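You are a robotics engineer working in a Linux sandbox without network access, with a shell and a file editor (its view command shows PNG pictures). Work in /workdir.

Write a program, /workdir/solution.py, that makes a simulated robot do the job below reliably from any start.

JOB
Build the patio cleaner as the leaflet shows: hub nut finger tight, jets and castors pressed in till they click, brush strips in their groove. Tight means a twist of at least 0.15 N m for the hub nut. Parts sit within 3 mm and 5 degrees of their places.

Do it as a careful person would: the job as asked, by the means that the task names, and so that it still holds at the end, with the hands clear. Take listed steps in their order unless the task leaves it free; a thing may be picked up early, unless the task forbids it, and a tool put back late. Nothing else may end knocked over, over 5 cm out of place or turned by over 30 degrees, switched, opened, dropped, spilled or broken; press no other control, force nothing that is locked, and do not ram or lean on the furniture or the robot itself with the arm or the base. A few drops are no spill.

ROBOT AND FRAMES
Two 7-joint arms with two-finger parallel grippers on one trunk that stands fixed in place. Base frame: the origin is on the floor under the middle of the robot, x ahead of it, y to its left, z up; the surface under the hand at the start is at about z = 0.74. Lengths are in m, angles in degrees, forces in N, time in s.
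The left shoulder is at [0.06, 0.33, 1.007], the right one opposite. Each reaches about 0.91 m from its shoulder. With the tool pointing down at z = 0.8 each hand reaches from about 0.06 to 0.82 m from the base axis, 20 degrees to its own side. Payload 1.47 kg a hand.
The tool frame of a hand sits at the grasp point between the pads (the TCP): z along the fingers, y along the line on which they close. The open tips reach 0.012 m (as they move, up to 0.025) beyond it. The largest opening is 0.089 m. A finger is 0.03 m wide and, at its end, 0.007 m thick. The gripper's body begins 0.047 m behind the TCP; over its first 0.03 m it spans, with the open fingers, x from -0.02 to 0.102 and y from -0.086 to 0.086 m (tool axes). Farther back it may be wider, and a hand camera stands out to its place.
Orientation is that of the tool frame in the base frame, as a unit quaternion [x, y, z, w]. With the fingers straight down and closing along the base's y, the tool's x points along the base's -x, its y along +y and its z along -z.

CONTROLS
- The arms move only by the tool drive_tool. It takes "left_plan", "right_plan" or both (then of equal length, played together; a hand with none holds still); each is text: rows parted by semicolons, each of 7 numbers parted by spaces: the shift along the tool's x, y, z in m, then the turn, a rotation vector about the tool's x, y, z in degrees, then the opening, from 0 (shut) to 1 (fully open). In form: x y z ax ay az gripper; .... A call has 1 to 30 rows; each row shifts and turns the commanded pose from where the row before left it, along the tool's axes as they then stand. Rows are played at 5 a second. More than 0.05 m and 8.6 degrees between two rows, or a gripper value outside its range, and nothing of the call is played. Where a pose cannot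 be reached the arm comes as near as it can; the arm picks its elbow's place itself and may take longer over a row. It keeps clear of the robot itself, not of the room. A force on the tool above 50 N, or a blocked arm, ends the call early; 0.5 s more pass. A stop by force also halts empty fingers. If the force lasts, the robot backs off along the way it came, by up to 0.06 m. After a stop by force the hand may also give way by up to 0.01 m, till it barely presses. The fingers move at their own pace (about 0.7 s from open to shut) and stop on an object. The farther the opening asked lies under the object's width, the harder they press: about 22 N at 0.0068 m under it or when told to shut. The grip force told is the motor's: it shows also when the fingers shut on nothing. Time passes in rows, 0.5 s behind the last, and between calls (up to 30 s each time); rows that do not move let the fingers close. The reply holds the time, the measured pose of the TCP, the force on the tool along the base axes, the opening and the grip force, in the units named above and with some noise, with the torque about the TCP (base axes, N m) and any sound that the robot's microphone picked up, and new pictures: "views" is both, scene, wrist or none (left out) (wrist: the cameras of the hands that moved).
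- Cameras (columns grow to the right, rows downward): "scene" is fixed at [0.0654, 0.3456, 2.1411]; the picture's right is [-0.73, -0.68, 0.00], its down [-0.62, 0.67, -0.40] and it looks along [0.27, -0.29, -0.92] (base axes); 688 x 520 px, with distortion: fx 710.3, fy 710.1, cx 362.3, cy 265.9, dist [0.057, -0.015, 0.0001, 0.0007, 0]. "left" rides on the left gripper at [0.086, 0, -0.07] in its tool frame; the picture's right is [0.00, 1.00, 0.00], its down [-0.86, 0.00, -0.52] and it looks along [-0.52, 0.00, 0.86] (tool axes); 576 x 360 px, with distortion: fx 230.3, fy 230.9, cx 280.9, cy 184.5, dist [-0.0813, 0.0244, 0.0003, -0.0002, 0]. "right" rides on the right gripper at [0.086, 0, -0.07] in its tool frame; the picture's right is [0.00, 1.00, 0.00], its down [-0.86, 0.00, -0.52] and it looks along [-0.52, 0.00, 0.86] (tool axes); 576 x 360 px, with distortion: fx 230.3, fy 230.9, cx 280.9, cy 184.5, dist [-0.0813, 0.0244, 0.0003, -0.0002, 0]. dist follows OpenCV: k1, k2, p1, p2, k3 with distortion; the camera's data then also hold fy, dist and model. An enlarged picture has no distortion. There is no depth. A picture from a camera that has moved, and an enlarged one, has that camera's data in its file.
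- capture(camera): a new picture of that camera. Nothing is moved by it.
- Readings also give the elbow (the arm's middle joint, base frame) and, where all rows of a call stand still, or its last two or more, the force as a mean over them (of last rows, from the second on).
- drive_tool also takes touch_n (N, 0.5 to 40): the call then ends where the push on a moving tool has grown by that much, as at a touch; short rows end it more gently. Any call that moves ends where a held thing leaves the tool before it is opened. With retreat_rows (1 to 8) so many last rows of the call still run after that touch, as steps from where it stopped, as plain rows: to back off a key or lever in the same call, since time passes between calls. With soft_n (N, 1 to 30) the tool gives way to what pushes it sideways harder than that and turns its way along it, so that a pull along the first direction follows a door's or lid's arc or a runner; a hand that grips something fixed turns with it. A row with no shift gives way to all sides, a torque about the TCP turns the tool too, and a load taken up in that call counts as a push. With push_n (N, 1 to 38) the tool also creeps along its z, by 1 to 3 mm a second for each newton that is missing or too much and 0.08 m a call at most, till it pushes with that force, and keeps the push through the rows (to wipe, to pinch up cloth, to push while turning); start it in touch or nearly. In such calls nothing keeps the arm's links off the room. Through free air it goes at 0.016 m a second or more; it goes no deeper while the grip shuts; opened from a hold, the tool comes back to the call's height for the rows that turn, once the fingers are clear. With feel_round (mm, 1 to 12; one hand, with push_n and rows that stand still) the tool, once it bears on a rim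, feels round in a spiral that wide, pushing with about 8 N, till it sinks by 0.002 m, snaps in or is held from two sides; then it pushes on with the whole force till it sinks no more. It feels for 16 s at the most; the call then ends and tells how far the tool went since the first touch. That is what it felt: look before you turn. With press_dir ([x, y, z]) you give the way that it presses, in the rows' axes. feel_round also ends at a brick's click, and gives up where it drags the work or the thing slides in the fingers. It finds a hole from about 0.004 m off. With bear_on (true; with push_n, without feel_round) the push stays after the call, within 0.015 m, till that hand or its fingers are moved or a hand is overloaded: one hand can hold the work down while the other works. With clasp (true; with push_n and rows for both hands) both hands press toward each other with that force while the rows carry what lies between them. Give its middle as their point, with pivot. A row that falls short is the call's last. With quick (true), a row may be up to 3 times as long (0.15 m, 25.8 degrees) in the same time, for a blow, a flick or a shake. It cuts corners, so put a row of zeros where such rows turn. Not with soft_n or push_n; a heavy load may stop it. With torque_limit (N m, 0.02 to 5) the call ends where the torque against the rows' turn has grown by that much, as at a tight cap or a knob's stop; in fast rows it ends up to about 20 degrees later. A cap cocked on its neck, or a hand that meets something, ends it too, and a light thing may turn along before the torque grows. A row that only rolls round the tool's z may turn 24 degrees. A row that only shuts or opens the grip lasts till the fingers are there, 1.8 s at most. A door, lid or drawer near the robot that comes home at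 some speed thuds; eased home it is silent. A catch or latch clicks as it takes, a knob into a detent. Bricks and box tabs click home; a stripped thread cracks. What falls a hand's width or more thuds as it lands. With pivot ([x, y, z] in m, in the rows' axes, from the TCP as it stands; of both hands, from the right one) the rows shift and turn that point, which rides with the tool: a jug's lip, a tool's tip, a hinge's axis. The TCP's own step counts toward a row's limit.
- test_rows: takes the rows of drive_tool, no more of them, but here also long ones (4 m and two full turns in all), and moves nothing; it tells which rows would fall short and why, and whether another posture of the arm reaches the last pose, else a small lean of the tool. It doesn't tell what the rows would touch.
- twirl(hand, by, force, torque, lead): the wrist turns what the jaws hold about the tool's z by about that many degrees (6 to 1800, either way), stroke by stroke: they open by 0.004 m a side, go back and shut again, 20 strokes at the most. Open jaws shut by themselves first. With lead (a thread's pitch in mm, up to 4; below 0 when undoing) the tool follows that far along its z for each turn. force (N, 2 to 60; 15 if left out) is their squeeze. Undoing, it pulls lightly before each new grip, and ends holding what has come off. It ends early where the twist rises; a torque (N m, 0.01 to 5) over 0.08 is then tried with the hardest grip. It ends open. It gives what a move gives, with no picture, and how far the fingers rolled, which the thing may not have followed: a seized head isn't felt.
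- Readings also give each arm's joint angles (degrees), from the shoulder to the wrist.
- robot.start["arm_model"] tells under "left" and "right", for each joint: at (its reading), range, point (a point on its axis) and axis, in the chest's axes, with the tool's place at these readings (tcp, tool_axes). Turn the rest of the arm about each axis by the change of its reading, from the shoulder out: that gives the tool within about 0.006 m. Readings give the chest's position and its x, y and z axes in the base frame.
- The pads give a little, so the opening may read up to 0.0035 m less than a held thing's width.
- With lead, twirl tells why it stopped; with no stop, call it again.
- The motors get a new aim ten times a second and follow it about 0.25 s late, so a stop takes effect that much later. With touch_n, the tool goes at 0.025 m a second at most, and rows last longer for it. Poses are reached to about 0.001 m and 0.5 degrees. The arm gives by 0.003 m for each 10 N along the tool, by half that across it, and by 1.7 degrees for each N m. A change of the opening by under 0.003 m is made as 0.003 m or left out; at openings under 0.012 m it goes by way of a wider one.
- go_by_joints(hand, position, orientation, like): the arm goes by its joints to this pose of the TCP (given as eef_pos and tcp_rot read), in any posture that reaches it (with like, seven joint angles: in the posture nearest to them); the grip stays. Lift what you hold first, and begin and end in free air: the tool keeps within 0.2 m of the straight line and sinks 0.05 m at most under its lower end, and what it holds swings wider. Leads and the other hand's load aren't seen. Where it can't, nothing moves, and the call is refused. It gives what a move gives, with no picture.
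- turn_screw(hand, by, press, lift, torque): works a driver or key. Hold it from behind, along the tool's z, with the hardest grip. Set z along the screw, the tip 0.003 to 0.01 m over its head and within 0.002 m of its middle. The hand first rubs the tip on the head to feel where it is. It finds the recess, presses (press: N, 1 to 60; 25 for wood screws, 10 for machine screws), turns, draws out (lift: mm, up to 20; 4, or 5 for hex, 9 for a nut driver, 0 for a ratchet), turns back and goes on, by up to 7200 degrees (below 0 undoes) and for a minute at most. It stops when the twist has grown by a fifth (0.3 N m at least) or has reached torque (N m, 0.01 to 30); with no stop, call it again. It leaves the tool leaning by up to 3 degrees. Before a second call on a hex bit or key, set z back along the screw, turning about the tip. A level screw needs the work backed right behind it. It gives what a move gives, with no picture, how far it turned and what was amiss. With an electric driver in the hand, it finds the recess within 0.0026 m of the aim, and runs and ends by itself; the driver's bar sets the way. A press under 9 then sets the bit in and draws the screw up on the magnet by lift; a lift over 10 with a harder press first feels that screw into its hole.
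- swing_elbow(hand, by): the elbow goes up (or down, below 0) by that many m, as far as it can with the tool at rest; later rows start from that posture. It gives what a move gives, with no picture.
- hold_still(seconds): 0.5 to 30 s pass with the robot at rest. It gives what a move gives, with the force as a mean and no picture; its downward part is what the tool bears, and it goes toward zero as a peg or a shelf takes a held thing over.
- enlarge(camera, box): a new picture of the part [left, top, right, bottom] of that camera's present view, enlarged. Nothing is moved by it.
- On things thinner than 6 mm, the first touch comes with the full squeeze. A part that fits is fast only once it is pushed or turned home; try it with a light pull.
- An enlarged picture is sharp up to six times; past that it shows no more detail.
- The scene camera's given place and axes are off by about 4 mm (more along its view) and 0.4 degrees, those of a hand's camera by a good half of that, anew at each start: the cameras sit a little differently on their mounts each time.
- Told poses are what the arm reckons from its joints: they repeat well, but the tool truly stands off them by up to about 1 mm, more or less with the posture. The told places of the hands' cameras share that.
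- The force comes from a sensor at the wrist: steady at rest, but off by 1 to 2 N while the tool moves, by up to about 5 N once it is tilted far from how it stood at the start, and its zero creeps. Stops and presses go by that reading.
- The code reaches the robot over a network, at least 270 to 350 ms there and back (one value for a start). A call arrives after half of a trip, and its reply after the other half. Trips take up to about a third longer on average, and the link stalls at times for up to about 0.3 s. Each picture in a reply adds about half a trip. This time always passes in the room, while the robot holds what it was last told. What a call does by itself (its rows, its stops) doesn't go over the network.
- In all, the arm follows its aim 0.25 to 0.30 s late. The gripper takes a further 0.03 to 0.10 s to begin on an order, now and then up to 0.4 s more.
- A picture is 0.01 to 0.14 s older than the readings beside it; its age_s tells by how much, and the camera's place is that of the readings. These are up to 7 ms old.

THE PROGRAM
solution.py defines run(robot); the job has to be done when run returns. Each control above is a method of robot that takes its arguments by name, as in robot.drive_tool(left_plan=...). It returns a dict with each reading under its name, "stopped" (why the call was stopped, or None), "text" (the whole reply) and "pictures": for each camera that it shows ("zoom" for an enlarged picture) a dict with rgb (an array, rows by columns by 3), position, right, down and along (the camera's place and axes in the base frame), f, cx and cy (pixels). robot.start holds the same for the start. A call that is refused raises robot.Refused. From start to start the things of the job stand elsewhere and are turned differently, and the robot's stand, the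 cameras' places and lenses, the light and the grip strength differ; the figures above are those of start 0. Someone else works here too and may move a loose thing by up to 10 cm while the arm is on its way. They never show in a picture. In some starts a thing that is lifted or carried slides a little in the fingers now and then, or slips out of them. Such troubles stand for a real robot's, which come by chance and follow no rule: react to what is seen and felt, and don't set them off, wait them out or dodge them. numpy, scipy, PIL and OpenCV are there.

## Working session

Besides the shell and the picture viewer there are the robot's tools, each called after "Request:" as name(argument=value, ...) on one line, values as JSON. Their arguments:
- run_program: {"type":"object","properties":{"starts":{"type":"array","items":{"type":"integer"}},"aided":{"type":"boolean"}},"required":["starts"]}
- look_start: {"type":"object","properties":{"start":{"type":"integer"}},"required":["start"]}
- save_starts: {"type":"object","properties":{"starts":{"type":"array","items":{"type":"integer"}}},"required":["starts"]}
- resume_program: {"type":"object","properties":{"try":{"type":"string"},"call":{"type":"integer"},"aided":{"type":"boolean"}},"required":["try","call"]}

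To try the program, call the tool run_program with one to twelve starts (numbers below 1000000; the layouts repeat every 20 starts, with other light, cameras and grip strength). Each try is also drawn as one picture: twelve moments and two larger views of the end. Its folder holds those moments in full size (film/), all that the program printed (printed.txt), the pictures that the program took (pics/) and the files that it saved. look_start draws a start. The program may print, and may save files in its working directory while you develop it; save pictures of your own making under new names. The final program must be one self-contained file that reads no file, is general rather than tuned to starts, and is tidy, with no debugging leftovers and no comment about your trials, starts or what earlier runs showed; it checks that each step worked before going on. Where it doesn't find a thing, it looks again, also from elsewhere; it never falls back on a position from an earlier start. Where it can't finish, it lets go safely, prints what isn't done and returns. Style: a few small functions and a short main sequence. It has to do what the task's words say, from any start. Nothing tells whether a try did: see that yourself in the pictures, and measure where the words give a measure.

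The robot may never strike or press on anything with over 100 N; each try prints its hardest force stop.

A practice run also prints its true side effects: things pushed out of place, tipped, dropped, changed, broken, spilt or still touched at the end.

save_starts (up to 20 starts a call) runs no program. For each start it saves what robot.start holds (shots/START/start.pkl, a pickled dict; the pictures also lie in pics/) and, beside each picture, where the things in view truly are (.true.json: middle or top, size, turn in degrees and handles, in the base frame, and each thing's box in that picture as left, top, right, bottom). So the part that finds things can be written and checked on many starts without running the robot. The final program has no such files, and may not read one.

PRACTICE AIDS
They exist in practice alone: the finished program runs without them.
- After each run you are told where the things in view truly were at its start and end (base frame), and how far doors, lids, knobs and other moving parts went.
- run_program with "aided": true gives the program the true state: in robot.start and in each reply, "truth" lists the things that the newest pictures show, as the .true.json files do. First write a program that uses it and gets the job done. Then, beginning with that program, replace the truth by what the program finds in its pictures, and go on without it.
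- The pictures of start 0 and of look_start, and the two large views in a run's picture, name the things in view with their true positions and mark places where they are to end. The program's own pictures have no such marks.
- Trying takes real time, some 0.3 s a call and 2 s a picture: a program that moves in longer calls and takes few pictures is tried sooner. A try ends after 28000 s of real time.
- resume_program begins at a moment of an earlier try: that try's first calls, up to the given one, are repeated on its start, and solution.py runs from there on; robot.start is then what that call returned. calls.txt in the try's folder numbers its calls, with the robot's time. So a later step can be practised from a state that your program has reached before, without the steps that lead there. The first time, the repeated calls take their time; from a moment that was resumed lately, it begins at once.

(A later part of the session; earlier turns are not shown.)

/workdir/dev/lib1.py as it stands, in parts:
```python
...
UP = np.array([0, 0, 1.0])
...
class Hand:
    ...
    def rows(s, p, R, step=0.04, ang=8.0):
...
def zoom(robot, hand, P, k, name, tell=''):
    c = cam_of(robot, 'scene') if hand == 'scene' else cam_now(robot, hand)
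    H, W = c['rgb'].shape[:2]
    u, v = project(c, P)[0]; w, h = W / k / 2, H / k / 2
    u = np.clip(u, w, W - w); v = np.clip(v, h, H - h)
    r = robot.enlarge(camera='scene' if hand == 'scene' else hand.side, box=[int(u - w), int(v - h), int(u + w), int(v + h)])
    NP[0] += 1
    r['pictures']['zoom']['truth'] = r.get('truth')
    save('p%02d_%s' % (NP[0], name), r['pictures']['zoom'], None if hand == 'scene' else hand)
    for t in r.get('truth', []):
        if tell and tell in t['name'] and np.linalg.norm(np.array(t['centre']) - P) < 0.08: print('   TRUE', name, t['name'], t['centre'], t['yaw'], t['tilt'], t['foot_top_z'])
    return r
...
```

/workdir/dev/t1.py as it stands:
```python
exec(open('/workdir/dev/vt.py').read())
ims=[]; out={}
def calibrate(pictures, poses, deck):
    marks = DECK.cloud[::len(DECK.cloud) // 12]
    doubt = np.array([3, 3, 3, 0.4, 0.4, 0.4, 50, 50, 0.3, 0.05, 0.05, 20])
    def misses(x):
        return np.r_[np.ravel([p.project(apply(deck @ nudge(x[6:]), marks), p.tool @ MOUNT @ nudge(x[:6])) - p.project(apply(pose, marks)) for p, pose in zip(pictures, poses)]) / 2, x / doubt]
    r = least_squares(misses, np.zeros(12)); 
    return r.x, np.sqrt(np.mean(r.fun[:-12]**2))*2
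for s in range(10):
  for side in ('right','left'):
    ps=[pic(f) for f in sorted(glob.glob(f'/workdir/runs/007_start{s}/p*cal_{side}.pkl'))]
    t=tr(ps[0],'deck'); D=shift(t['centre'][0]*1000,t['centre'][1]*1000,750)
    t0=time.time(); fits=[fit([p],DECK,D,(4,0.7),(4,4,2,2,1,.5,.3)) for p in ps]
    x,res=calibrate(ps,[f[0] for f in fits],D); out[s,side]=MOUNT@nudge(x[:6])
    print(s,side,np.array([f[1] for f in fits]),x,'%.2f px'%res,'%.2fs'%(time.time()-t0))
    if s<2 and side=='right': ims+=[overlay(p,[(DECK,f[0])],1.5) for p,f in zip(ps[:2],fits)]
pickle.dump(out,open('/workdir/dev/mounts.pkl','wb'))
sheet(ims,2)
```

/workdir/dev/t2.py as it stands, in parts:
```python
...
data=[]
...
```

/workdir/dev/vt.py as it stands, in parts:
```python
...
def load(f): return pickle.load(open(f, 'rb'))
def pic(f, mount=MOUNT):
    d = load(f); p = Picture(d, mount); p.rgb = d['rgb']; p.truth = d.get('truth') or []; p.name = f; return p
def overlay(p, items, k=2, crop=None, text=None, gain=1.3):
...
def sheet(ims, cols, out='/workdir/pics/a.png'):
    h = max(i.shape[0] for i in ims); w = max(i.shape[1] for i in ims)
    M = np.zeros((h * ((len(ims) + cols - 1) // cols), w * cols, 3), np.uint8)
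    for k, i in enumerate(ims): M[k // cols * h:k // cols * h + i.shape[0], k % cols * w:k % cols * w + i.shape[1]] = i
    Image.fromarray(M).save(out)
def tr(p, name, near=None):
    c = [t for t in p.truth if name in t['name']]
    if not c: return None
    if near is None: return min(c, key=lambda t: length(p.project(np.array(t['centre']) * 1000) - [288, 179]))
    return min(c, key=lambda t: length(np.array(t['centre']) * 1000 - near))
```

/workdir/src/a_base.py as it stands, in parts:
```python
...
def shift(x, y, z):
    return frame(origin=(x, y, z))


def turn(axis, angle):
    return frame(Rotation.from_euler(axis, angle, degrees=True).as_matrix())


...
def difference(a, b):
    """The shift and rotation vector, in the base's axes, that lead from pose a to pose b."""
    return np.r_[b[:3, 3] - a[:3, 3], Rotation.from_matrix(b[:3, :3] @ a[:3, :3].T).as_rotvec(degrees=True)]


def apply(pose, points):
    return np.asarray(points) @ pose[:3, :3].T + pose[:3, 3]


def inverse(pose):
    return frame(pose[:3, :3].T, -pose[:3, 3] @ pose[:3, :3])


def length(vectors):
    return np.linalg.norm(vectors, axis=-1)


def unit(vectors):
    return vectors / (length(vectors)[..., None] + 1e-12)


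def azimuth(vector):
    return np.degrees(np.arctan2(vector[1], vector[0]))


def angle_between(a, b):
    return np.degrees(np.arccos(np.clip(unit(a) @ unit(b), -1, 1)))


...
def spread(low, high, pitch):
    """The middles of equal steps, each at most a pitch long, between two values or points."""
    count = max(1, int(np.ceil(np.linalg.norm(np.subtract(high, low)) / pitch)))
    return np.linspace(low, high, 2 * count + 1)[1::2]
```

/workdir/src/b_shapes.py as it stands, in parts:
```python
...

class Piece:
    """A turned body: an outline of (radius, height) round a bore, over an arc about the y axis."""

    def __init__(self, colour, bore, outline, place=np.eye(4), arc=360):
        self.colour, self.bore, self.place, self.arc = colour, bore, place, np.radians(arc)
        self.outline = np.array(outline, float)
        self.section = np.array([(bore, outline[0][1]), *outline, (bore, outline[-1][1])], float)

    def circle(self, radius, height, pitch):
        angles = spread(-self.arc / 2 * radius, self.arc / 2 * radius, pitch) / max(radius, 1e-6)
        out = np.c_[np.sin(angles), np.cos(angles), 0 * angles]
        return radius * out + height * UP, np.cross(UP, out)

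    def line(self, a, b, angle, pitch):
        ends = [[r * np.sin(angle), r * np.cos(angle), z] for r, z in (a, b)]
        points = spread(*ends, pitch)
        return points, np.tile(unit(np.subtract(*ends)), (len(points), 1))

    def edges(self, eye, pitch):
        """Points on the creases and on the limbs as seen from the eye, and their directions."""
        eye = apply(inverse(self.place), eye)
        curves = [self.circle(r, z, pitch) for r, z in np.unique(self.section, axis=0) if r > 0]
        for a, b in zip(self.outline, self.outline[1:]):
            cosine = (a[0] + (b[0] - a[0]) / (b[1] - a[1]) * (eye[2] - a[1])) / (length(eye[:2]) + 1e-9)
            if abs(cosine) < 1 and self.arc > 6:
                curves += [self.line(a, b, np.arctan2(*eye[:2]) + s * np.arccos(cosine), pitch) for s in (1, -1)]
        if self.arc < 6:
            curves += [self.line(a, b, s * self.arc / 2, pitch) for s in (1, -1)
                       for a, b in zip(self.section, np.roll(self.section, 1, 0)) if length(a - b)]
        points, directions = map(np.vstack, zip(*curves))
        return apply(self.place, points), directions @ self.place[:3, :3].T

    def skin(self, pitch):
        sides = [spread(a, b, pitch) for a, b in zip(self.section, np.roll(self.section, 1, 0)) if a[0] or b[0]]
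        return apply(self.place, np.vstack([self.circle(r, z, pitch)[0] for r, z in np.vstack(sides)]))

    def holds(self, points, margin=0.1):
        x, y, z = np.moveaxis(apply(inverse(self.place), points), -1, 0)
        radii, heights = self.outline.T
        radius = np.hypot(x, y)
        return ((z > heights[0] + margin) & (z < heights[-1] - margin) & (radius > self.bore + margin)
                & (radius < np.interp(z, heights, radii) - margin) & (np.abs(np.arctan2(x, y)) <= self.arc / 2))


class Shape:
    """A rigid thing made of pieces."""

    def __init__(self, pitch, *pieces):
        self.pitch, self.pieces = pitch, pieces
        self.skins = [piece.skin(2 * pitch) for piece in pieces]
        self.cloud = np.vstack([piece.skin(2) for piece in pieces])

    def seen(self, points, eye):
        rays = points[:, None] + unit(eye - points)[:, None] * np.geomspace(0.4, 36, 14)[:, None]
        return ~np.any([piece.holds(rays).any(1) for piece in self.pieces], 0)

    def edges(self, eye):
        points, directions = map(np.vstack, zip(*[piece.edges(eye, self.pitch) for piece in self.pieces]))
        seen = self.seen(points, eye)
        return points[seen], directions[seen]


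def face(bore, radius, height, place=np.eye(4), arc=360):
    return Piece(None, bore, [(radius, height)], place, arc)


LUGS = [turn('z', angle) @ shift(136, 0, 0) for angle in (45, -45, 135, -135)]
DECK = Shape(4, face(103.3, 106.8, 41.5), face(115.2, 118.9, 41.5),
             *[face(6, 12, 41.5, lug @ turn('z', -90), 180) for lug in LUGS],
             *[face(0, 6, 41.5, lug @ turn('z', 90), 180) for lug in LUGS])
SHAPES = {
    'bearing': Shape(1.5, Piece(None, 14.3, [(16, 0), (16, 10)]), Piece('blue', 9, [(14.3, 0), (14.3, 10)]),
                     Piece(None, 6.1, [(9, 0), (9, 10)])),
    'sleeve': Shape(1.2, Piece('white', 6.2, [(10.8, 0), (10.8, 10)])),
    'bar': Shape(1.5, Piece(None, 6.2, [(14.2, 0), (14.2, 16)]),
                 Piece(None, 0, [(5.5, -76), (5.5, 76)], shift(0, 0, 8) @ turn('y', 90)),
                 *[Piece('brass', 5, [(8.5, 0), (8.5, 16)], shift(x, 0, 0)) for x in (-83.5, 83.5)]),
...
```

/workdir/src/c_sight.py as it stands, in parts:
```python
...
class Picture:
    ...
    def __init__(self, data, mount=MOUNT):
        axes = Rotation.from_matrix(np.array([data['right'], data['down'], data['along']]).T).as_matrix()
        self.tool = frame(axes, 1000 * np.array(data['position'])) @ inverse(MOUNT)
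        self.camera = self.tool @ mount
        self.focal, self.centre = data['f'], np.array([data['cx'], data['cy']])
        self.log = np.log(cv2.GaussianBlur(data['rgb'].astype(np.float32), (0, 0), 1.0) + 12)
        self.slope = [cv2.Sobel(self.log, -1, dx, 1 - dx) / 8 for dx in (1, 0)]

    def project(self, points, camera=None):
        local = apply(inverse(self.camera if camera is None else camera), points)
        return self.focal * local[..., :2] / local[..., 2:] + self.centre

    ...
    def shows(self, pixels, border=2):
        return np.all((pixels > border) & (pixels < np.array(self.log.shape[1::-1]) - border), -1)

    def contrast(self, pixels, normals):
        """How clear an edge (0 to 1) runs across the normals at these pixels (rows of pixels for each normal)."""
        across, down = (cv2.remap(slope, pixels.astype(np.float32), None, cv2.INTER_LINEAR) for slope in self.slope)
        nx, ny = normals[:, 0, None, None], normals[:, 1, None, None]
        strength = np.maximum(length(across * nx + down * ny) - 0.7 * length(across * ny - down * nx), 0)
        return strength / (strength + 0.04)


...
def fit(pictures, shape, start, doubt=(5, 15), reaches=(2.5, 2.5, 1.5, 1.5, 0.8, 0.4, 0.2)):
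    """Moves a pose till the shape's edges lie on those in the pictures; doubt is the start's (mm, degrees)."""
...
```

View /workdir/pics/a.png

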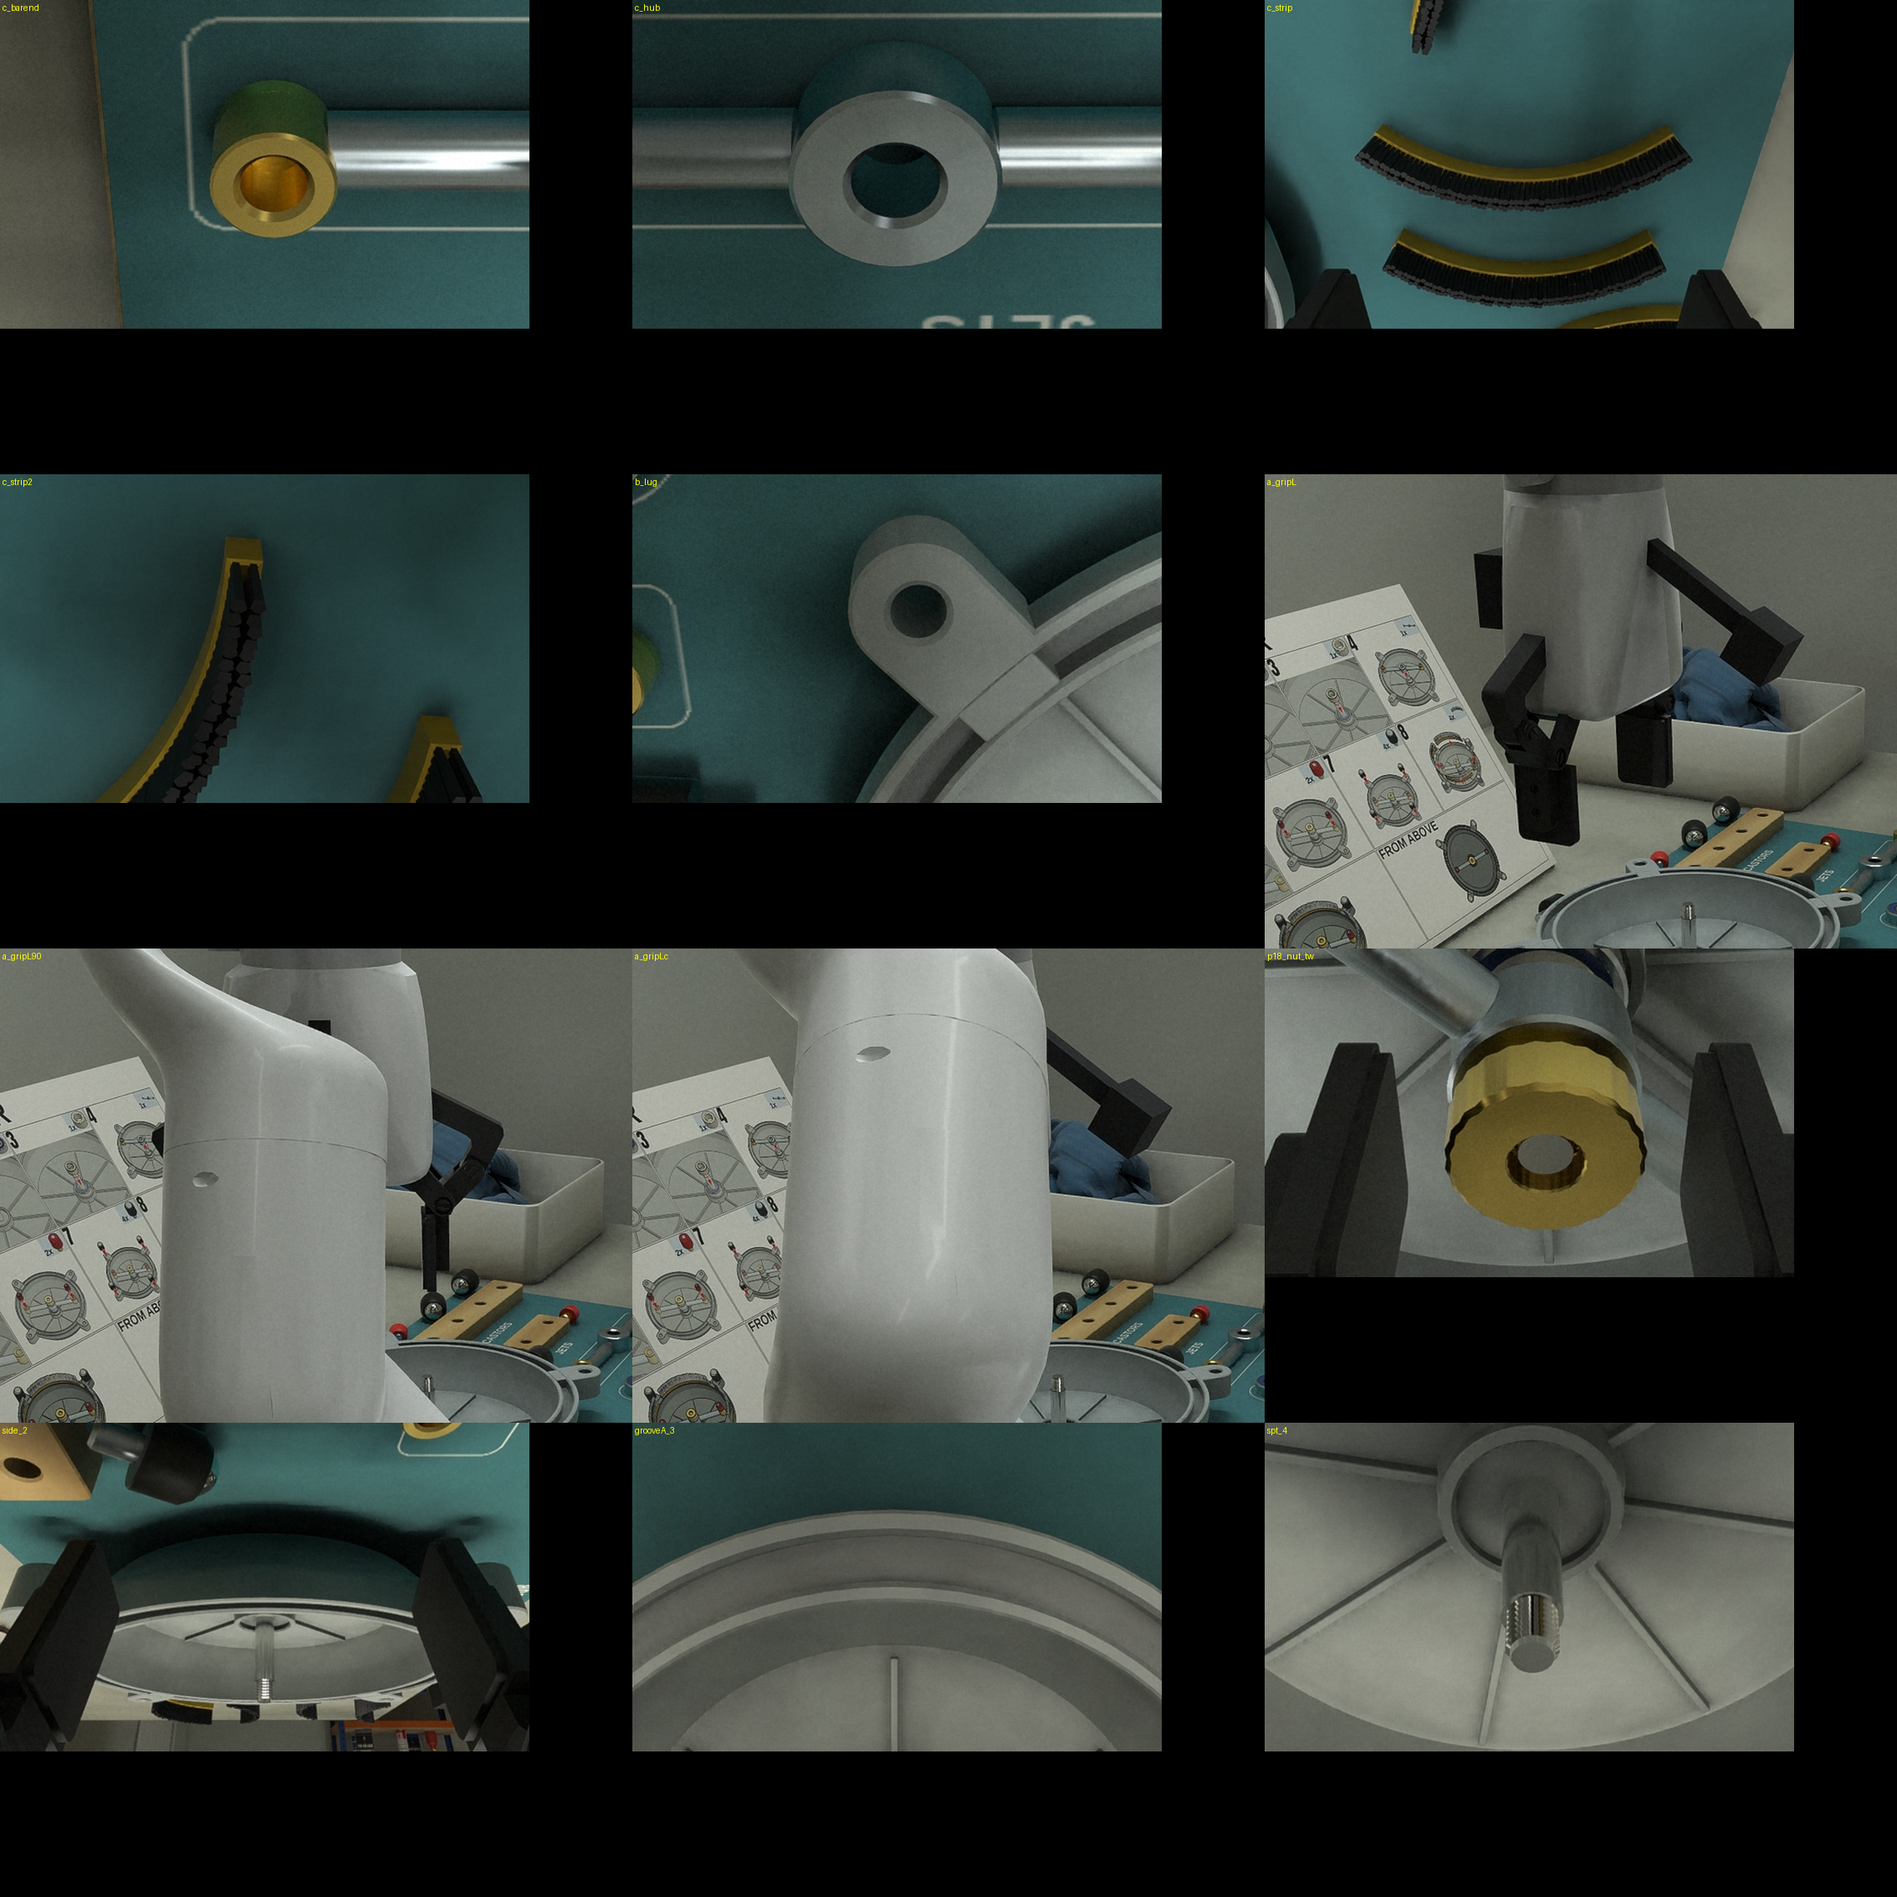

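```bash
cd /workdir; python3 - <<'E'
import re
s=open('src/c_sight.py').read()
s=s.replace("""        self.log = np.log(cv2.GaussianBlur(data['rgb'].astype(np.float32), (0, 0), 1.0) + 12)
        self.slope = [cv2.Sobel(self.log, -1, dx, 1 - dx) / 8 for dx in (1, 0)]
""","""        sharp, soft = (cv2.GaussianBlur(data['rgb'].astype(np.float32), (0, 0), blur) + 12 for blur in (1, 5))
        self.log = np.log(sharp)
        self.slope = [cv2.Sobel(sharp, -1, dx, 1 - dx) / 8 / soft for dx in (1, 0)]
""")
open('src/c_sight.py','w').write(s)
s=open('src/b_shapes.py').read()
s=re.sub(r"DECK = Shape.*?\nSHAPES","""DECK = Shape(3, face(0, 90.9, 5.5), face(17.2, 19.5, 13.7), face(103.5, 106.7, 41.2), face(115.2, 119, 41.2),
             *[face(0, 12, 41.2, lug @ turn('z', -90), 180) for lug in LUGS], *[face(0, 5.1, 40.6, lug) for lug in LUGS])
SHAPES""",s,flags=re.S)
s=s.replace("""        if self.arc < 6:
""","""        if self.arc < 6 and len(self.outline) > 1:
""")
open('src/b_shapes.py','w').write(s)
s=open('dev/t1.py').read()
s=s.replace("fits=[fit([p],DECK,D,(4,0.7),(4,4,2,2,1,.5,.3)) for p in ps]","fits=[max((fit([p],DECK,D@shift(*d),(4,0.7),(3,2,1,.5,.3)) for d in [(0,0,0),(3,0,0),(-3,0,0),(0,3,0),(0,-3,0),(0,0,4),(0,0,-4)]),key=lambda f:f[1]) for p in ps]")
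open('dev/t1.py','w').write(s)
E
python3 dev/t1.py; python3 dev/t2.py | sed 's/np.float[0-9]*//g'
cat > dev/t3.py <<'E'
exec(open('/workdir/dev/vt.py').read())
M=pickle.load(open('/workdir/dev/mounts.pkl','rb'))
MID={'castor':(0,0,6),'jet':(0,0,1.5),'bearing':(0,0,5),'sleeve':(0,0,5),'nut':(0,0,6.5),'bar':(0,0,8),'strip':(0,-10.7,15.5)}
out=[]
for kind in SHAPES:
  for s in range(10):
    for f in sorted(glob.glob(f'/workdir/runs/007_start{s}/p*_{kind}.pkl')):
        p=pic(f,M[s,'left' if kind=='strip' else 'right']); t=tr(p,kind)
        if t is None: continue
        c=np.array(t['centre'])*1000
        if length(p.project(c)-[288,179])>120: continue
        if kind in('castor','jet'): ors=[turn('z',y)@turn('y',t['tilt']) for y in range(0,360,30)]
        elif kind=='bearing': ors=[turn('y',-t['tilt'])]
        else: ors=[turn('z',t['yaw'])]
        pose,sc=max((fit([p],SHAPES[kind],shift(*c)@o@shift(*-np.array(MID[kind]))@shift(*d),(3,10)) for o in ors for d in ([(0,0,0)] if len(ors)>1 else [(0,0,0),(0,2,0),(0,-2,0),(0,0,2),(0,0,-2)])),key=lambda f:f[1])
        out.append((kind,s,f,pose,sc,t))
pickle.dump(out,open('/workdir/dev/fits.pkl','wb'))
for kind in SHAPES:
    o=[x for x in out if x[0]==kind]
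    E=np.array([[*(apply(x[3],MID[kind])-np.array(x[5]['centre'])*1000),angle_between(x[3][:3,2],UP)-x[5]['tilt'],x[4]] for x in o])
    print(kind,len(o),'median',np.median(E,0),'mad',1.48*np.median(abs(E-np.median(E,0)),0),'min score %.2f'%E[:,4].min())
ims=[]
for kind in SHAPES:
    for x in [x for x in out if x[0]==kind][:4:2]:
        ims.append(overlay(pic(x[2],M[x[1],'left' if kind=='strip' else 'right']),[(SHAPES[kind],x[3])],2 if kind not in('bar','strip') else 1.3,(460,460),'%.2f'%x[4]))
sheet(ims,4)
E
python3 dev/t3.py
```

```text
0 right [0.78 0.8  0.77] [ 0.11 -0.    2.67 -0.04  0.03  0.02 -0.56  0.55  0.04 -0.    0.    0.33] 0.12 px 1.93s
0 left [0.75 0.79 0.78] [-0.2  -1.23 -3.16  0.12 -0.07 -0.02 -0.52  0.73 -0.01  0.    0.    0.04] 0.11 px 1.92s
1 right [0.79 0.8  0.78] [ 0.44  0.   -4.04  0.05  0.06  0.   -0.42  0.1  -0.02 -0.    0.    0.06] 0.13 px 1.86s
1 left [0.73 0.77 0.58] [-1.12 -2.03  3.25  0.31 -0.15  0.14  0.82 -0.15  0.19 -0.   -0.    0.03] 0.89 px 1.70s
2 right [0.77 0.79 0.76] [ 0.59  0.89 -2.09 -0.05  0.09 -0.01 -0.19 -0.61 -0.04 -0.    0.    0.3 ] 0.17 px 1.76s
2 left [0.76 0.79 0.79] [ 1.36 -0.26  0.68 -0.01  0.1   0.    0.02  0.41  0.03  0.   -0.   -0.11] 0.11 px 1.72s
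3 right [0.79 0.81 0.78] [ 0.   -0.23 -1.68  0.02  0.03  0.04 -0.63  0.49 -0.04  0.    0.    0.03] 0.22 px 1.77s
3 left [0.74 0.77 0.75] [-0.79  0.76 -0.89  0.04 -0.17  0.12 -1.77  0.34 -0.03  0.    0.   -0.41] 0.48 px 1.81s
4 right [0.76 0.77 0.73] [ 0.16  0.51  0.64 -0.05  0.08  0.   -0.36 -0.22 -0.01  0.    0.    0.08] 0.14 px 1.82s
4 left [0.77 0.8  0.78] [ 0.48 -1.49  2.74  0.05  0.03  0.06  0.39  0.26  0.1  -0.   -0.    0.06] 0.29 px 1.83s
5 right [0.78 0.8  0.78] [-2.96  2.14  1.79 -0.13 -0.19  0.05 -1.59  0.68 -0.07 -0.    0.    0.22] 0.40 px 1.73s
5 left [0.74 0.77 0.76] [ 0.44  1.52 -2.12 -0.13  0.05  0.02  0.37  0.36  0.    0.   -0.   -0.07] 0.12 px 1.83s
6 right [0.78 0.79 0.76] [ 0.53 -0.15 -0.55  0.06  0.06 -0.01  0.83  0.13 -0.05  0.    0.    0.08] 0.18 px 1.95s
6 left [0.76 0.79 0.79] [-0.26  2.25 -2.54 -0.24  0.02 -0.04  0.55  0.62  0.02  0.   -0.   -0.05] 0.27 px 1.96s
7 right [0.78 0.8  0.77] [ 0.33  1.31  1.32 -0.12  0.06  0.02  0.01 -0.53 -0.01 -0.    0.   -0.02] 0.10 px 1.85s
7 left [0.76 0.8  0.78] [ 1.48  0.08  0.1  -0.05  0.14  0.03 -0.62 -0.88  0.06 -0.   -0.   -0.19] 0.23 px 1.80s
8 right [0.79 0.8  0.78] [-0.51  1.55  1.56 -0.09 -0.   -0.01  0.14  0.43  0.01 -0.    0.   -0.19] 0.11 px 1.74s
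8 left [0.76 0.79 0.78] [-0.75  1.46  0.99 -0.09 -0.1   0.02  0.08 -0.26  0.03 -0.    0.   -0.  ] 0.18 px 1.84s
9 right [0.78 0.79 0.75] [-1.24  0.06  3.3  -0.11 -0.03 -0.04 -0.31 -0.32  0.05 -0.    0.    0.15] 0.21 px 1.80s
9 left [0.74 0.78 0.76] [-0.1  -0.11 -0.27 -0.02  0.02  0.03 -0.18 -0.38  0.06 -0.   -0.    0.05] 0.24 px 1.74s
[((90.9), (5.5), (0.79))]
[((15.0), (12.5), (0.5)), ((16.2), (6.5), (0.58)), ((17.2), (13.5), (0.77)), ((18.8), (6.0), (0.72)), ((19.6), (14.0), (0.71)), ((21.2), (4.0), (0.56))]
[((103.8), (41.0), (0.88)), ((106.0), (42.0), (0.8)), ((113.0), (39.0), (0.67)), ((115.0), (41.5), (0.85)), ((116.2), (39.0), (0.85)), ((119.2), (40.5), (0.75))]
[((4.0), (59.0), (0.59)), ((5.2), (54.5), (0.52)), ((6.2), (61.5), (0.36)), ((6.6), (52.0), (0.51))]
[((5.0), (41.0), (0.92))]
bearing 10 median [-1.41 -1.2  -3.63  3.39  0.6 ] mad [0.51 0.72 0.64 2.44 0.05] min score 0.56
sleeve 10 median [ 0.37 -0.16  1.1   3.    0.8 ] mad [0.67 0.68 0.45 0.18 0.01] min score 0.77
bar 10 median [-0.01 -0.31 -1.51  1.28  0.59] mad [0.59 1.22 0.87 0.68 0.03] min score 0.57
nut 10 median [-1.5  -0.45 -2.84  6.11  0.65] mad [1.11 0.76 2.12 1.34 0.03] min score 0.61
jet 20 median [-0.43 -0.69 -1.03  1.22  0.6 ] mad [0.89 0.74 1.77 3.49 0.03] min score 0.56
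castor 40 median [-1.99 -0.86 -3.57  0.04  0.6 ] mad [1.08 1.32 1.76 0.98 0.04] min score 0.20
strip 40 median [ 0.38  0.3  -3.34  3.06  0.64] mad [2.87 0.79 1.01 0.78 0.04] min score 0.56
```

View /workdir/pics/a.png

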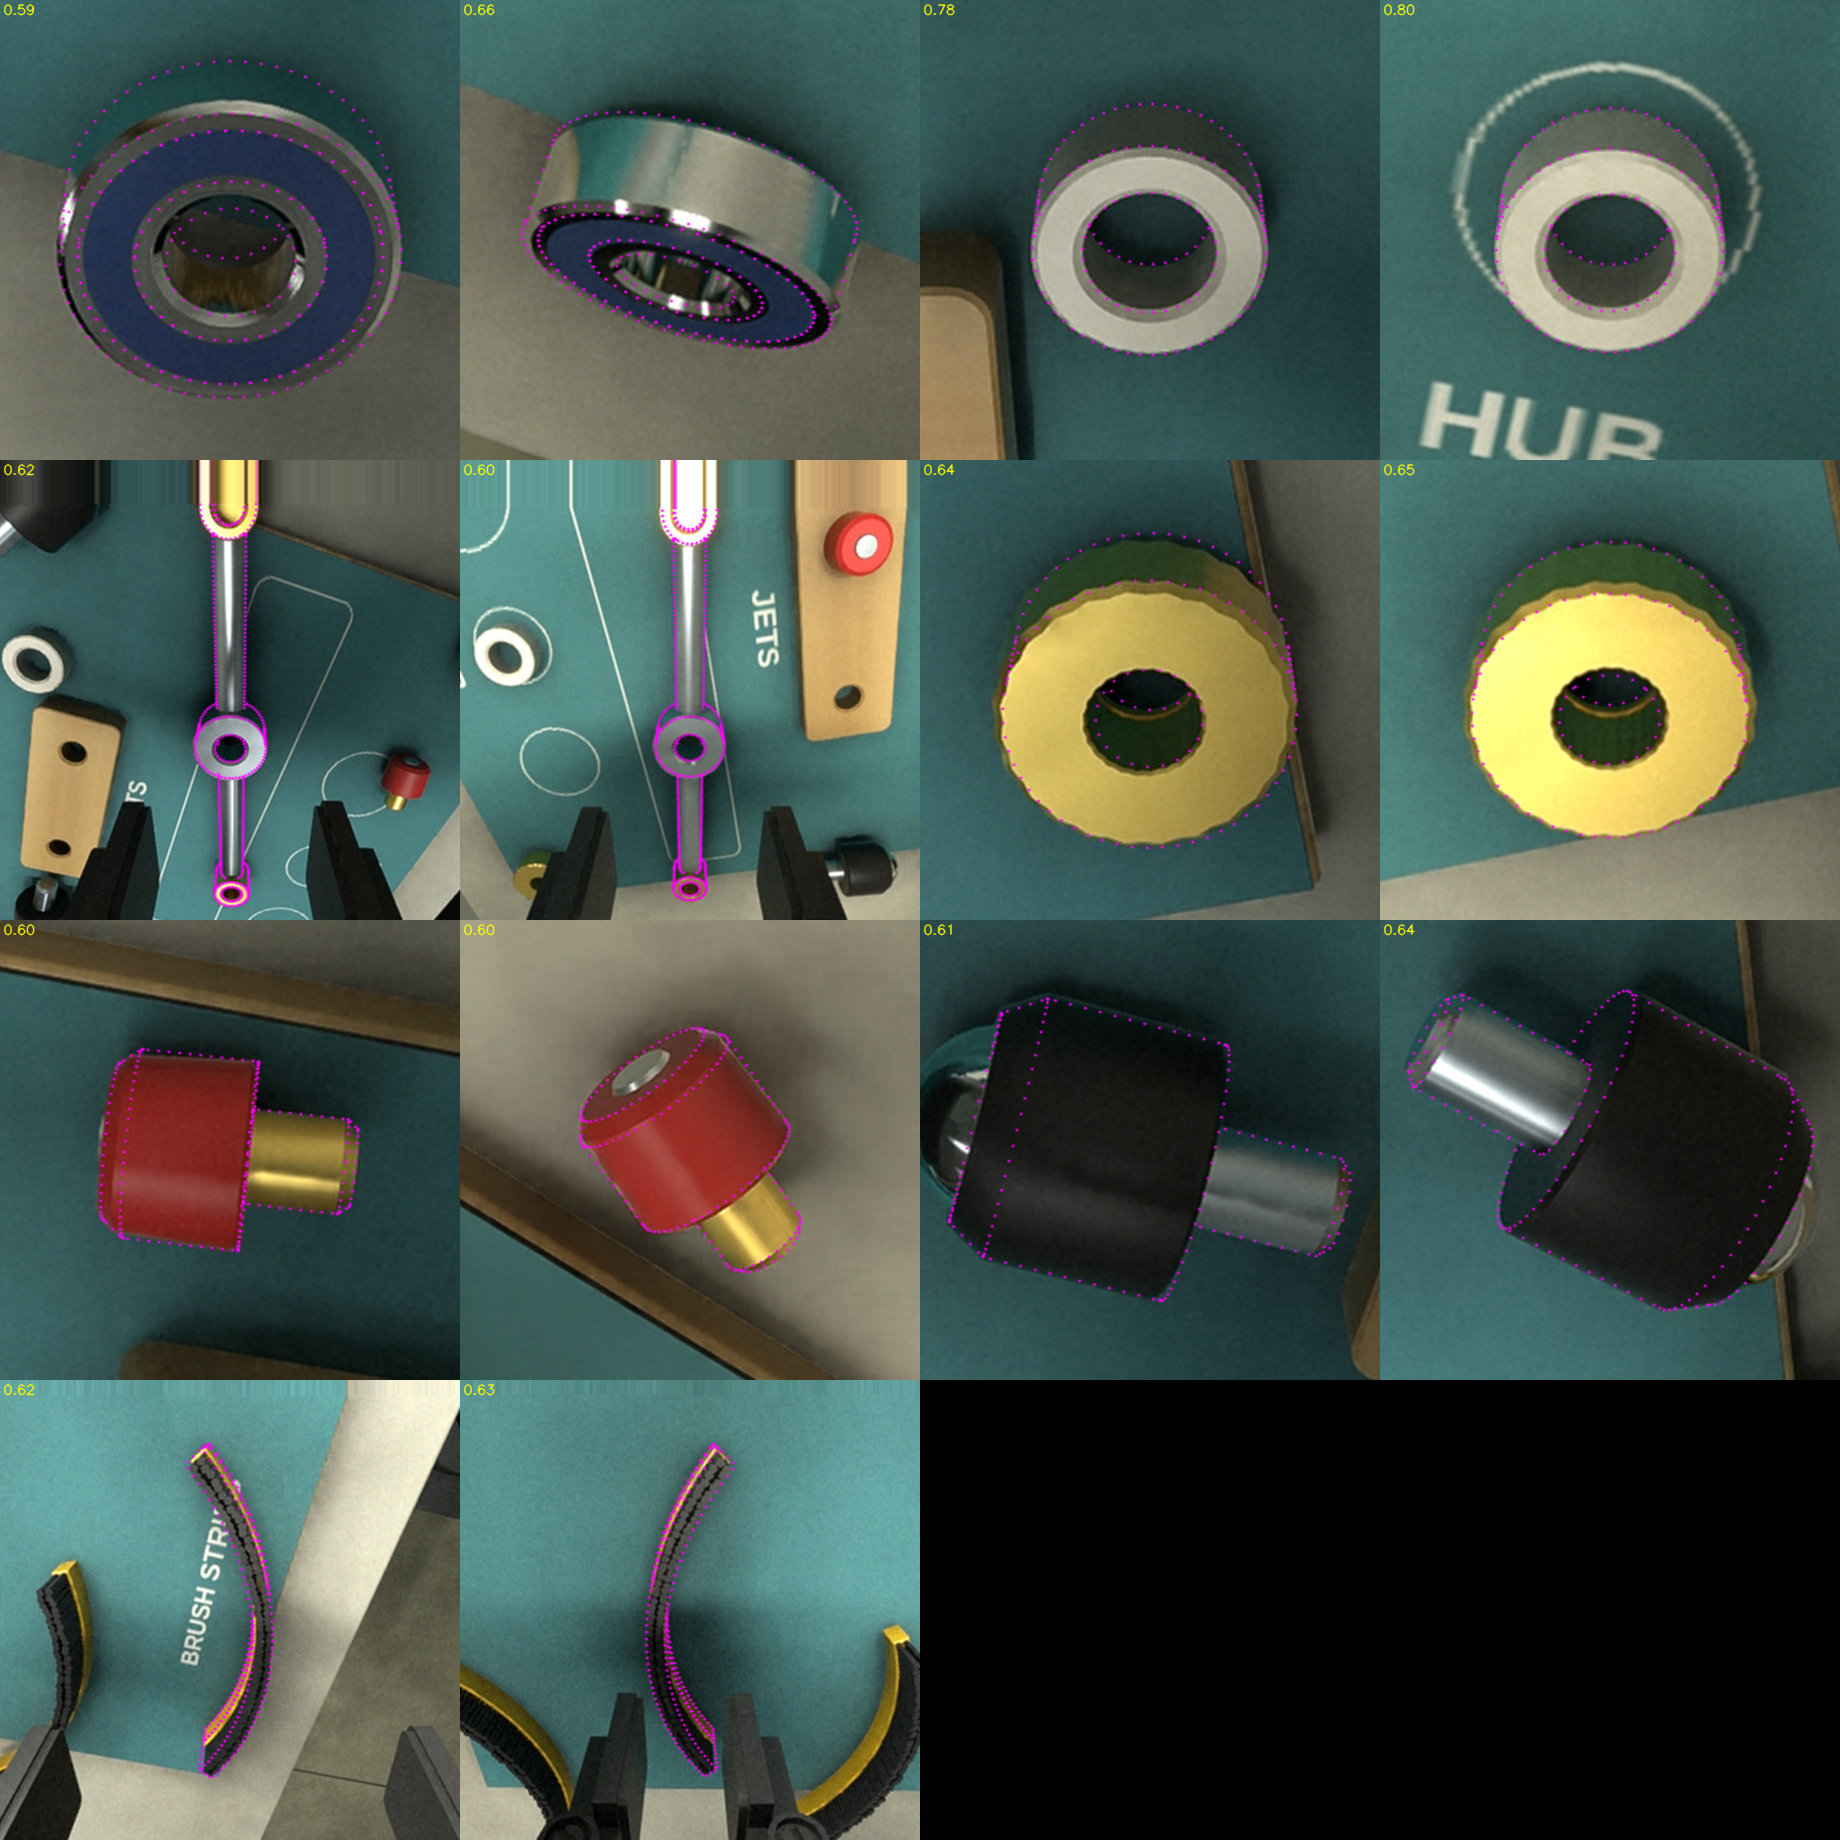

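```bash
cd /workdir; python3 - <<'E'
s=open('src/b_shapes.py').read()
a=s.index('class Piece'); b=s.index('    def circle')
s=s[:a]+'''class Piece:
    """A turned body, given by rows of (height, bore radius, outer radius), over an arc about the y axis."""

    def __init__(self, colour, rows, place=np.eye(4), arc=360):
        self.colour, self.rows, self.place, self.arc = colour, np.array(rows, float), place, np.radians(arc)
        self.outline = self.rows[:, [2, 0]]
        self.section = np.vstack([self.outline, self.rows[::-1, [1, 0]]])
        self.sides = [(a, b) for a, b in zip(self.section, np.roll(self.section, 1, 0)) if length(a - b) and a[0] + b[0]]

'''+s[b:]
s=s.replace('''            curves += [self.line(a, b, s * self.arc / 2, pitch) for s in (1, -1)
                       for a, b in zip(self.section, np.roll(self.section, 1, 0)) if length(a - b)]
''','''            curves += [self.line(a, b, s * self.arc / 2, pitch) for s in (1, -1) for a, b in self.sides]
''')
a=s.index('    def skin'); b=s.index('class Shape')
s=s[:a]+'''    def skin(self, pitch):
        section = np.vstack([spread(a, b, pitch) for a, b in self.sides])
        return apply(self.place, np.vstack([self.circle(r, z, pitch)[0] for r, z in section]))

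    def holds(self, points, margin=0.1):
        x, y, z = np.moveaxis(apply(inverse(self.place), points), -1, 0)
        heights, bores, radii = self.rows.T
        radius = np.hypot(x, y)
        return ((z > heights[0] + margin) & (z < heights[-1] - margin) & (np.abs(np.arctan2(x, y)) <= self.arc / 2)
                & (radius > np.interp(z, heights, bores) + margin) & (radius < np.interp(z, heights, radii) - margin))


'''+s[b:]
a=s.index('def face')
s=s[:a]+'''def face(bore, radius, height, place=np.eye(4), arc=360):
    return Piece(None, [(height, bore, radius)], place, arc)


def ring(colour, bore, radius, height, inner, outer, place=np.eye(4)):
    """A ring with chamfers of these sizes on its inner and outer edges."""
    ends, depth = (bore + inner, radius - outer), max(inner, outer)
    return Piece(colour, [(0, *ends), (depth, bore, radius), (height - depth, bore, radius), (height, *ends)], place)


LUGS = [turn('z', angle) @ shift(136, 0, 0) for angle in (45, -45, 135, -135)]
DECK = Shape(3, face(0, 90.9, 5.5), face(17.2, 19.5, 13.7), face(103.7, 106.6, 41.2), face(115.1, 119.1, 41.2),
             *[face(0, 12, 41.2, lug @ turn('z', -90), 180) for lug in LUGS], *[face(0, 5.1, 40.8, lug) for lug in LUGS])
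'''
open('src/b_shapes.py','w').write(s)
E
cat > dev/t4.py <<'E'
exec(open('/workdir/dev/vt.py').read())
M=pickle.load(open('/workdir/dev/mounts.pkl','rb')); F=pickle.load(open('/workdir/dev/fits.pkl','rb'))
B={
'bearing':(lambda b,R,h,c,ci,r1,r2,zs: Shape(1.5,ring(None,b,R,h,ci,c),Piece('blue',[(zs,r1,r2)])),[6.1,16,10,.9,.9,8.9,13.5,10]),
'sleeve':(lambda b,R,h,ci,c: Shape(1.2,ring('white',b,R,h,ci,c)),[6.2,10.9,10,.8,.7]),
'nut':(lambda b,R,h,ci,c: Shape(1.5,ring('brass',b,R,h,ci,c)),[5,13.7,13,.7,.9]),
'bar':(lambda b,R,h,ci,c,rt,zt,x,be,Re,he,z0: Shape(1.5,ring(None,b,R,h,ci,c),Piece(None,[(-x+Re-1,0,rt),(x-Re+1,0,rt)],shift(0,0,zt)@turn('y',90)),*[ring('brass',be,Re,he-z0,ci,c,shift(s*x,0,z0)) for s in(1,-1)]),[6.2,14,16,1,.8,5.5,8,83.5,4.6,8.5,16,0]),
'jet':(lambda R,h1,h,r2,rs,L,c,rd,hd: Shape(1,Piece('red',[(0,0,R),(h1,0,R),(h,0,r2)]),Piece('brass',[(-L,0,rs-c),(-L+c,0,rs),(0,0,rs)]),face(0,rd,hd)),[9,11,13,7.5,4.5,10,.9,3.5,13.4]),
'castor':(lambda R,h1,h,r2,rs,L,c,rb: Shape(1.5,Piece('black',[(0,0,R),(h1,0,R),(h,0,r2)]),Piece(None,[(-L,0,rs-c),(-L+c,0,rs),(0,0,rs)]),face(0,rb,h+.01)),[13,17.5,21.5,10.5,4.9,14.5,1,8.7]),
'strip':(lambda R,w,hb,arc,wb,wt,h,arc2: Shape(3,Piece('yellow',[(0,R-w,R+w),(hb,R-w,R+w)],shift(0,-111,0),arc),Piece('black',[(hb,R-wb,R+wb),(h,R-wt,R+wt)],shift(0,-111,0),arc2)),[111,3.8,9,78.5,3,3.8,30,78]),
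}
for kind in sys.argv[1:]:
    make,x=B[kind]; x=np.array(x,float); data=[]
    for k,s,f,pose,sc,t in F:
        side='left' if kind=='strip' else 'right'
        if k!=kind or sc<0.5 or (s,side) in((1,'left'),(3,'left'),(5,'right')): continue
        if kind in('castor','jet'):
            if abs(t['tilt']-90)>1: continue
            z=round(t['foot_top_z'][0]*100)*10+(13 if kind=='castor' else 9); T=turn('z',azimuth(pose[:3,2]))@turn('y',90)
        else:
            if t['tilt']>0: continue
            z=round(t['foot_top_z'][0]*100)*10; T=turn('z',azimuth(pose[:3,0]))
        p=pic(f,M[s,side]); c=p.camera[:3,3]; o=pose[:3,3]; T[:3,3]=c+(o-c)*(z-c[2])/(o[2]-c[2]); data.append([p,T,T,t])
    if kind in('strip','bar'):
        for k,s,f,pose,sc,t in F[:]:
            if k!=kind or t['tilt']>0 or s>5: continue
            for g in sorted(glob.glob(f'/workdir/runs/007_start{s}/p*_tile.pkl')):
                side='left' if int(g.split('/p')[-1][:2])>9 else 'right'
                if (s,side) in((1,'left'),(3,'left'),(5,'right')): continue
                p=pic(g,M[s,side]); T=turn('z',azimuth(pose[:3,0])); T[:3,3]=[*pose[:2,3],750]
                if p.shows(p.project(apply(T,[[-80,0,0],[80,0,0]]))).all(): data.append([p,T,T,t])
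    data=data[::max(1,len(data)//16)]
    def refit(x,reaches):
        S=make(*x)
        for d in data: d[2]=fit([d[0]],S,d[1],(2,2,.2,.05,.05,3),reaches)[0]; d[1]=d[1].copy(); d[1][:2,3]=d[2][:2,3]
    def score(x):
        S=make(*x); out=[]
        for p,_,T,_ in data:
            P,D=S.edges(apply(inverse(T),p.camera[:3,3])); P=apply(T,P); D=D@T[:3,:3].T; uv=p.project(P); ok=p.shows(uv)
            n=unit(p.project(P+.1*D)-uv)[:,::-1]*[1,-1]; c=p.contrast(uv[ok][:,None],n[ok]); out.append((c**2).mean())
        return np.mean(out)
    for it,st in enumerate((.3,.3,.2,.15,.1,.1)):
        refit(x,(1.5,1,.5,.3,.2) if it<2 else(.5,.3,.2))
        for i in range(len(x)):
            c=[x+np.eye(len(x))[i]*d*st for d in(0,-1,1,-2,2)]; x=max(c,key=score)
    S=make(*x); print(kind,len(data),x,'score %.3f'%score(x))
    E=np.array([[*difference(d[2],(q:=fit([d[0]],S,d[2],(3,10),(1,.5,.3,.2)))[0])[:3],angle_between(q[0][:3,2],d[2][:3,2]),q[1]] for d in data])
    print('   free fit: median',np.median(E,0),'std',E.std(0))
E
(python3 dev/t4.py bearing sleeve nut bar > /tmp/o1 2>&1 &) ; python3 dev/t4.py jet castor strip; sleep 5; cat /tmp/o1
```

```text
jet 0 [ 9.  11.  13.   7.5  4.5 10.   0.9  3.5 13.4] score nan
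   free fit: median nan std nan
castor 28 [12.55 17.8  21.1  10.35  5.05 15.1   1.5   9.  ] score 0.471
   free fit: median [-0.01 -0.02 -0.06  0.38  0.64] std [0.58 0.29 1.29 0.56 0.05]
strip 22 [111.     4.05   9.5   78.75   2.2    2.95  28.65  79.3 ] score 0.616
   free fit: median [-0.14  0.06  0.4   1.02  0.7 ] std [0.2  0.38 0.81 0.44 0.05]
numpy/_core/fromnumeric.py:3860: RuntimeWarning: Mean of empty slice.
  return _methods._mean(a, axis=axis, dtype=dtype,
numpy/_core/_methods.py:144: RuntimeWarning: invalid value encountered in scalar divide
  ret = ret.dtype.type(ret / rcount)
numpy/_core/_methods.py:222: RuntimeWarning: Degrees of freedom <= 0 for slice
  ret = _var(a, axis=axis, dtype=dtype, out=out, ddof=ddof,
numpy/_core/_methods.py:180: RuntimeWarning: invalid value encountered in divide
  arrmean = um.true_divide(arrmean, div, out=arrmean,
numpy/_core/_methods.py:214: RuntimeWarning: invalid value encountered in scalar divide
  ret = ret.dtype.type(ret / rcount)
```

```bash
cd /workdir; cat /tmp/o1; python3 - <<'E'
import pickle,numpy as np
F=pickle.load(open('dev/fits.pkl','rb'))
for kind in ('jet','castor'):
  print([(t['tilt'],t['foot_top_z'],round(np.degrees(np.arccos(pose[2,2])))) for k,s,f,pose,sc,t in F if k==kind][:20], [t['size'] for k,s,f,pose,sc,t in F if k==kind][:5])
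E
```

```text
[(93, [0.748, 0.77], 94), (93, [0.748, 0.77], 91), (93, [0.739, 0.759], 96), (93, [0.747, 0.772], 97), (0, [0.752, 0.776], 4), (93, [0.748, 0.77], 95), (0, [0.752, 0.776], 4), (93, [0.748, 0.77], 95), (93, [0.748, 0.77], 93), (93, [0.738, 0.76], 90), (93, [0.739, 0.759], 90), (93, [0.749, 0.77], 92), (93, [0.748, 0.77], 90), (93, [0.748, 0.77], 94), (93, [0.748, 0.77], 95), (93, [0.748, 0.77], 93), (93, [0.739, 0.759], 97), (93, [0.748, 0.77], 91), (93, [0.739, 0.759], 89), (93, [0.748, 0.77], 96)] [[0.018, 0.018, 0.023], [0.018, 0.018, 0.023], [0.018, 0.018, 0.023], [0.018, 0.018, 0.023], [0.018, 0.018, 0.023]]
[(90, [0.749, 0.778], 93), (90, [0.747, 0.78], 91), (90, [0.749, 0.778], 89), (90, [0.737, 0.768], 90), (90, [0.737, 0.768], 89), (0, [0.752, 0.795], 2), (90, [0.746, 0.781], 92), (90, [0.75, 0.777], 91), (90, [0.737, 0.768], 91), (90, [0.747, 0.78], 90), (90, [0.75, 0.777], 90), (90, [0.748, 0.779], 89), (91, [0.748, 0.779], 91), (90, [0.75, 0.777], 90), (102, [0.748, 0.782], 101), (90, [0.747, 0.78], 89), (90, [0.75, 0.777], 89), (99, [0.736, 0.773], 100), (90, [0.75, 0.777], 89), (90, [0.736, 0.77], 91)] [[0.026, 0.026, 0.042], [0.026, 0.026, 0.042], [0.026, 0.026, 0.042], [0.026, 0.026, 0.042], [0.026, 0.026, 0.042]]
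```

```bash
cd /workdir; python3 - <<'E'
s=open('dev/t4.py').read()
s=s.replace("if abs(t['tilt']-90)>1: continue","if t['tilt']!=(90 if kind=='castor' else 93): continue")
s=s.replace("z=round(t['foot_top_z'][0]*100)*10+(13 if kind=='castor' else 9); T=turn('z',azimuth(pose[:3,2]))@turn('y',90)","r=12.6 if kind=='castor' else 9; z=round(t['centre'][2]*100-r/10)*10+r; T=turn('z',azimuth(pose[:3,2]))@turn('y',t['tilt'])")
s=s.replace("lambda R,h1,h,r2,rs,L,c,rd,hd: Shape(1,Piece('red',[(0,0,R),(h1,0,R)","lambda R,R1,h1,h,r2,rs,L,c,rd,hd: Shape(1,Piece('red',[(0,0,R),(h1,0,R1)").replace("[9,11,13,7.5,4.5,10,.9,3.5,13.4]","[9,8.5,11,13,7.2,4.4,10,.9,3.5,13.4]")
s=s.replace("[13,17.5,21.5,10.5,4.9,14.5,1,8.7]","[12.6,17.5,21,10.3,4.9,15,1,8.7]")
open('dev/t4.py','w').write(s)
E
python3 dev/t4.py jet castor; cat /tmp/o1; pgrep -f t4.py;  python3 - <<'E'
import pickle,numpy as np
F=pickle.load(open('/workdir/dev/fits.pkl','rb'))
print([t['centre'][2] for k,s,f,pose,sc,t in F if k=='castor' and t['tilt']==90])
E
```

```text
jet 16 [ 9.    8.45 11.6  13.    6.9   4.5  10.35  1.25  3.55 13.2 ] score 0.545
   free fit: median [ 0.21 -0.03  0.43  0.74  0.7 ] std [0.31 0.12 0.57 0.85 0.03]
castor 27 [12.6  17.8  21.   10.5   5.05 15.1   1.5   9.  ] score 0.486
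   free fit: median [ 0.15 -0.01  0.28  0.36  0.64] std [0.32 0.14 0.6  0.63 0.04]
bearing 5 [ 6.2  16.   10.2   0.75  1.05  9.05 13.5  10.2 ] score 0.574
   free fit: median [-0.02  0.06  0.24  0.42  0.73] std [0.13 0.15 0.38 0.27 0.01]
sleeve 9 [ 6.2  11.1  10.3   0.85  0.55] score 0.693
   free fit: median [-0.1  -0.02 -0.18  0.23  0.8 ] std [0.2  0.13 0.43 0.08 0.03]
nut 9 [ 5.35 14.1  12.3   0.3   0.75] score 0.629
   free fit: median [-0.32  0.03 -0.5   0.66  0.73] std [0.31 0.27 0.68 0.28 0.03]
bar 14 [ 6.2  14.8  15.    0.3   0.35  4.7   6.95 83.05  5.45  8.7  15.3   2.3 ] score 0.644
   free fit: median [-0.07 -0.07  0.12  0.89  0.68] std [0.38 0.39 0.33 1.49 0.03]
[0.764, 0.764, 0.764, 0.753, 0.753, 0.764, 0.764, 0.753, 0.764, 0.764, 0.763, 0.764, 0.764, 0.764, 0.764, 0.753, 0.763, 0.753, 0.764, 0.764, 0.753, 0.764, 0.763, 0.753, 0.764, 0.763, 0.763, 0.764, 0.763, 0.753, 0.764, 0.753, 0.764, 0.764]
```

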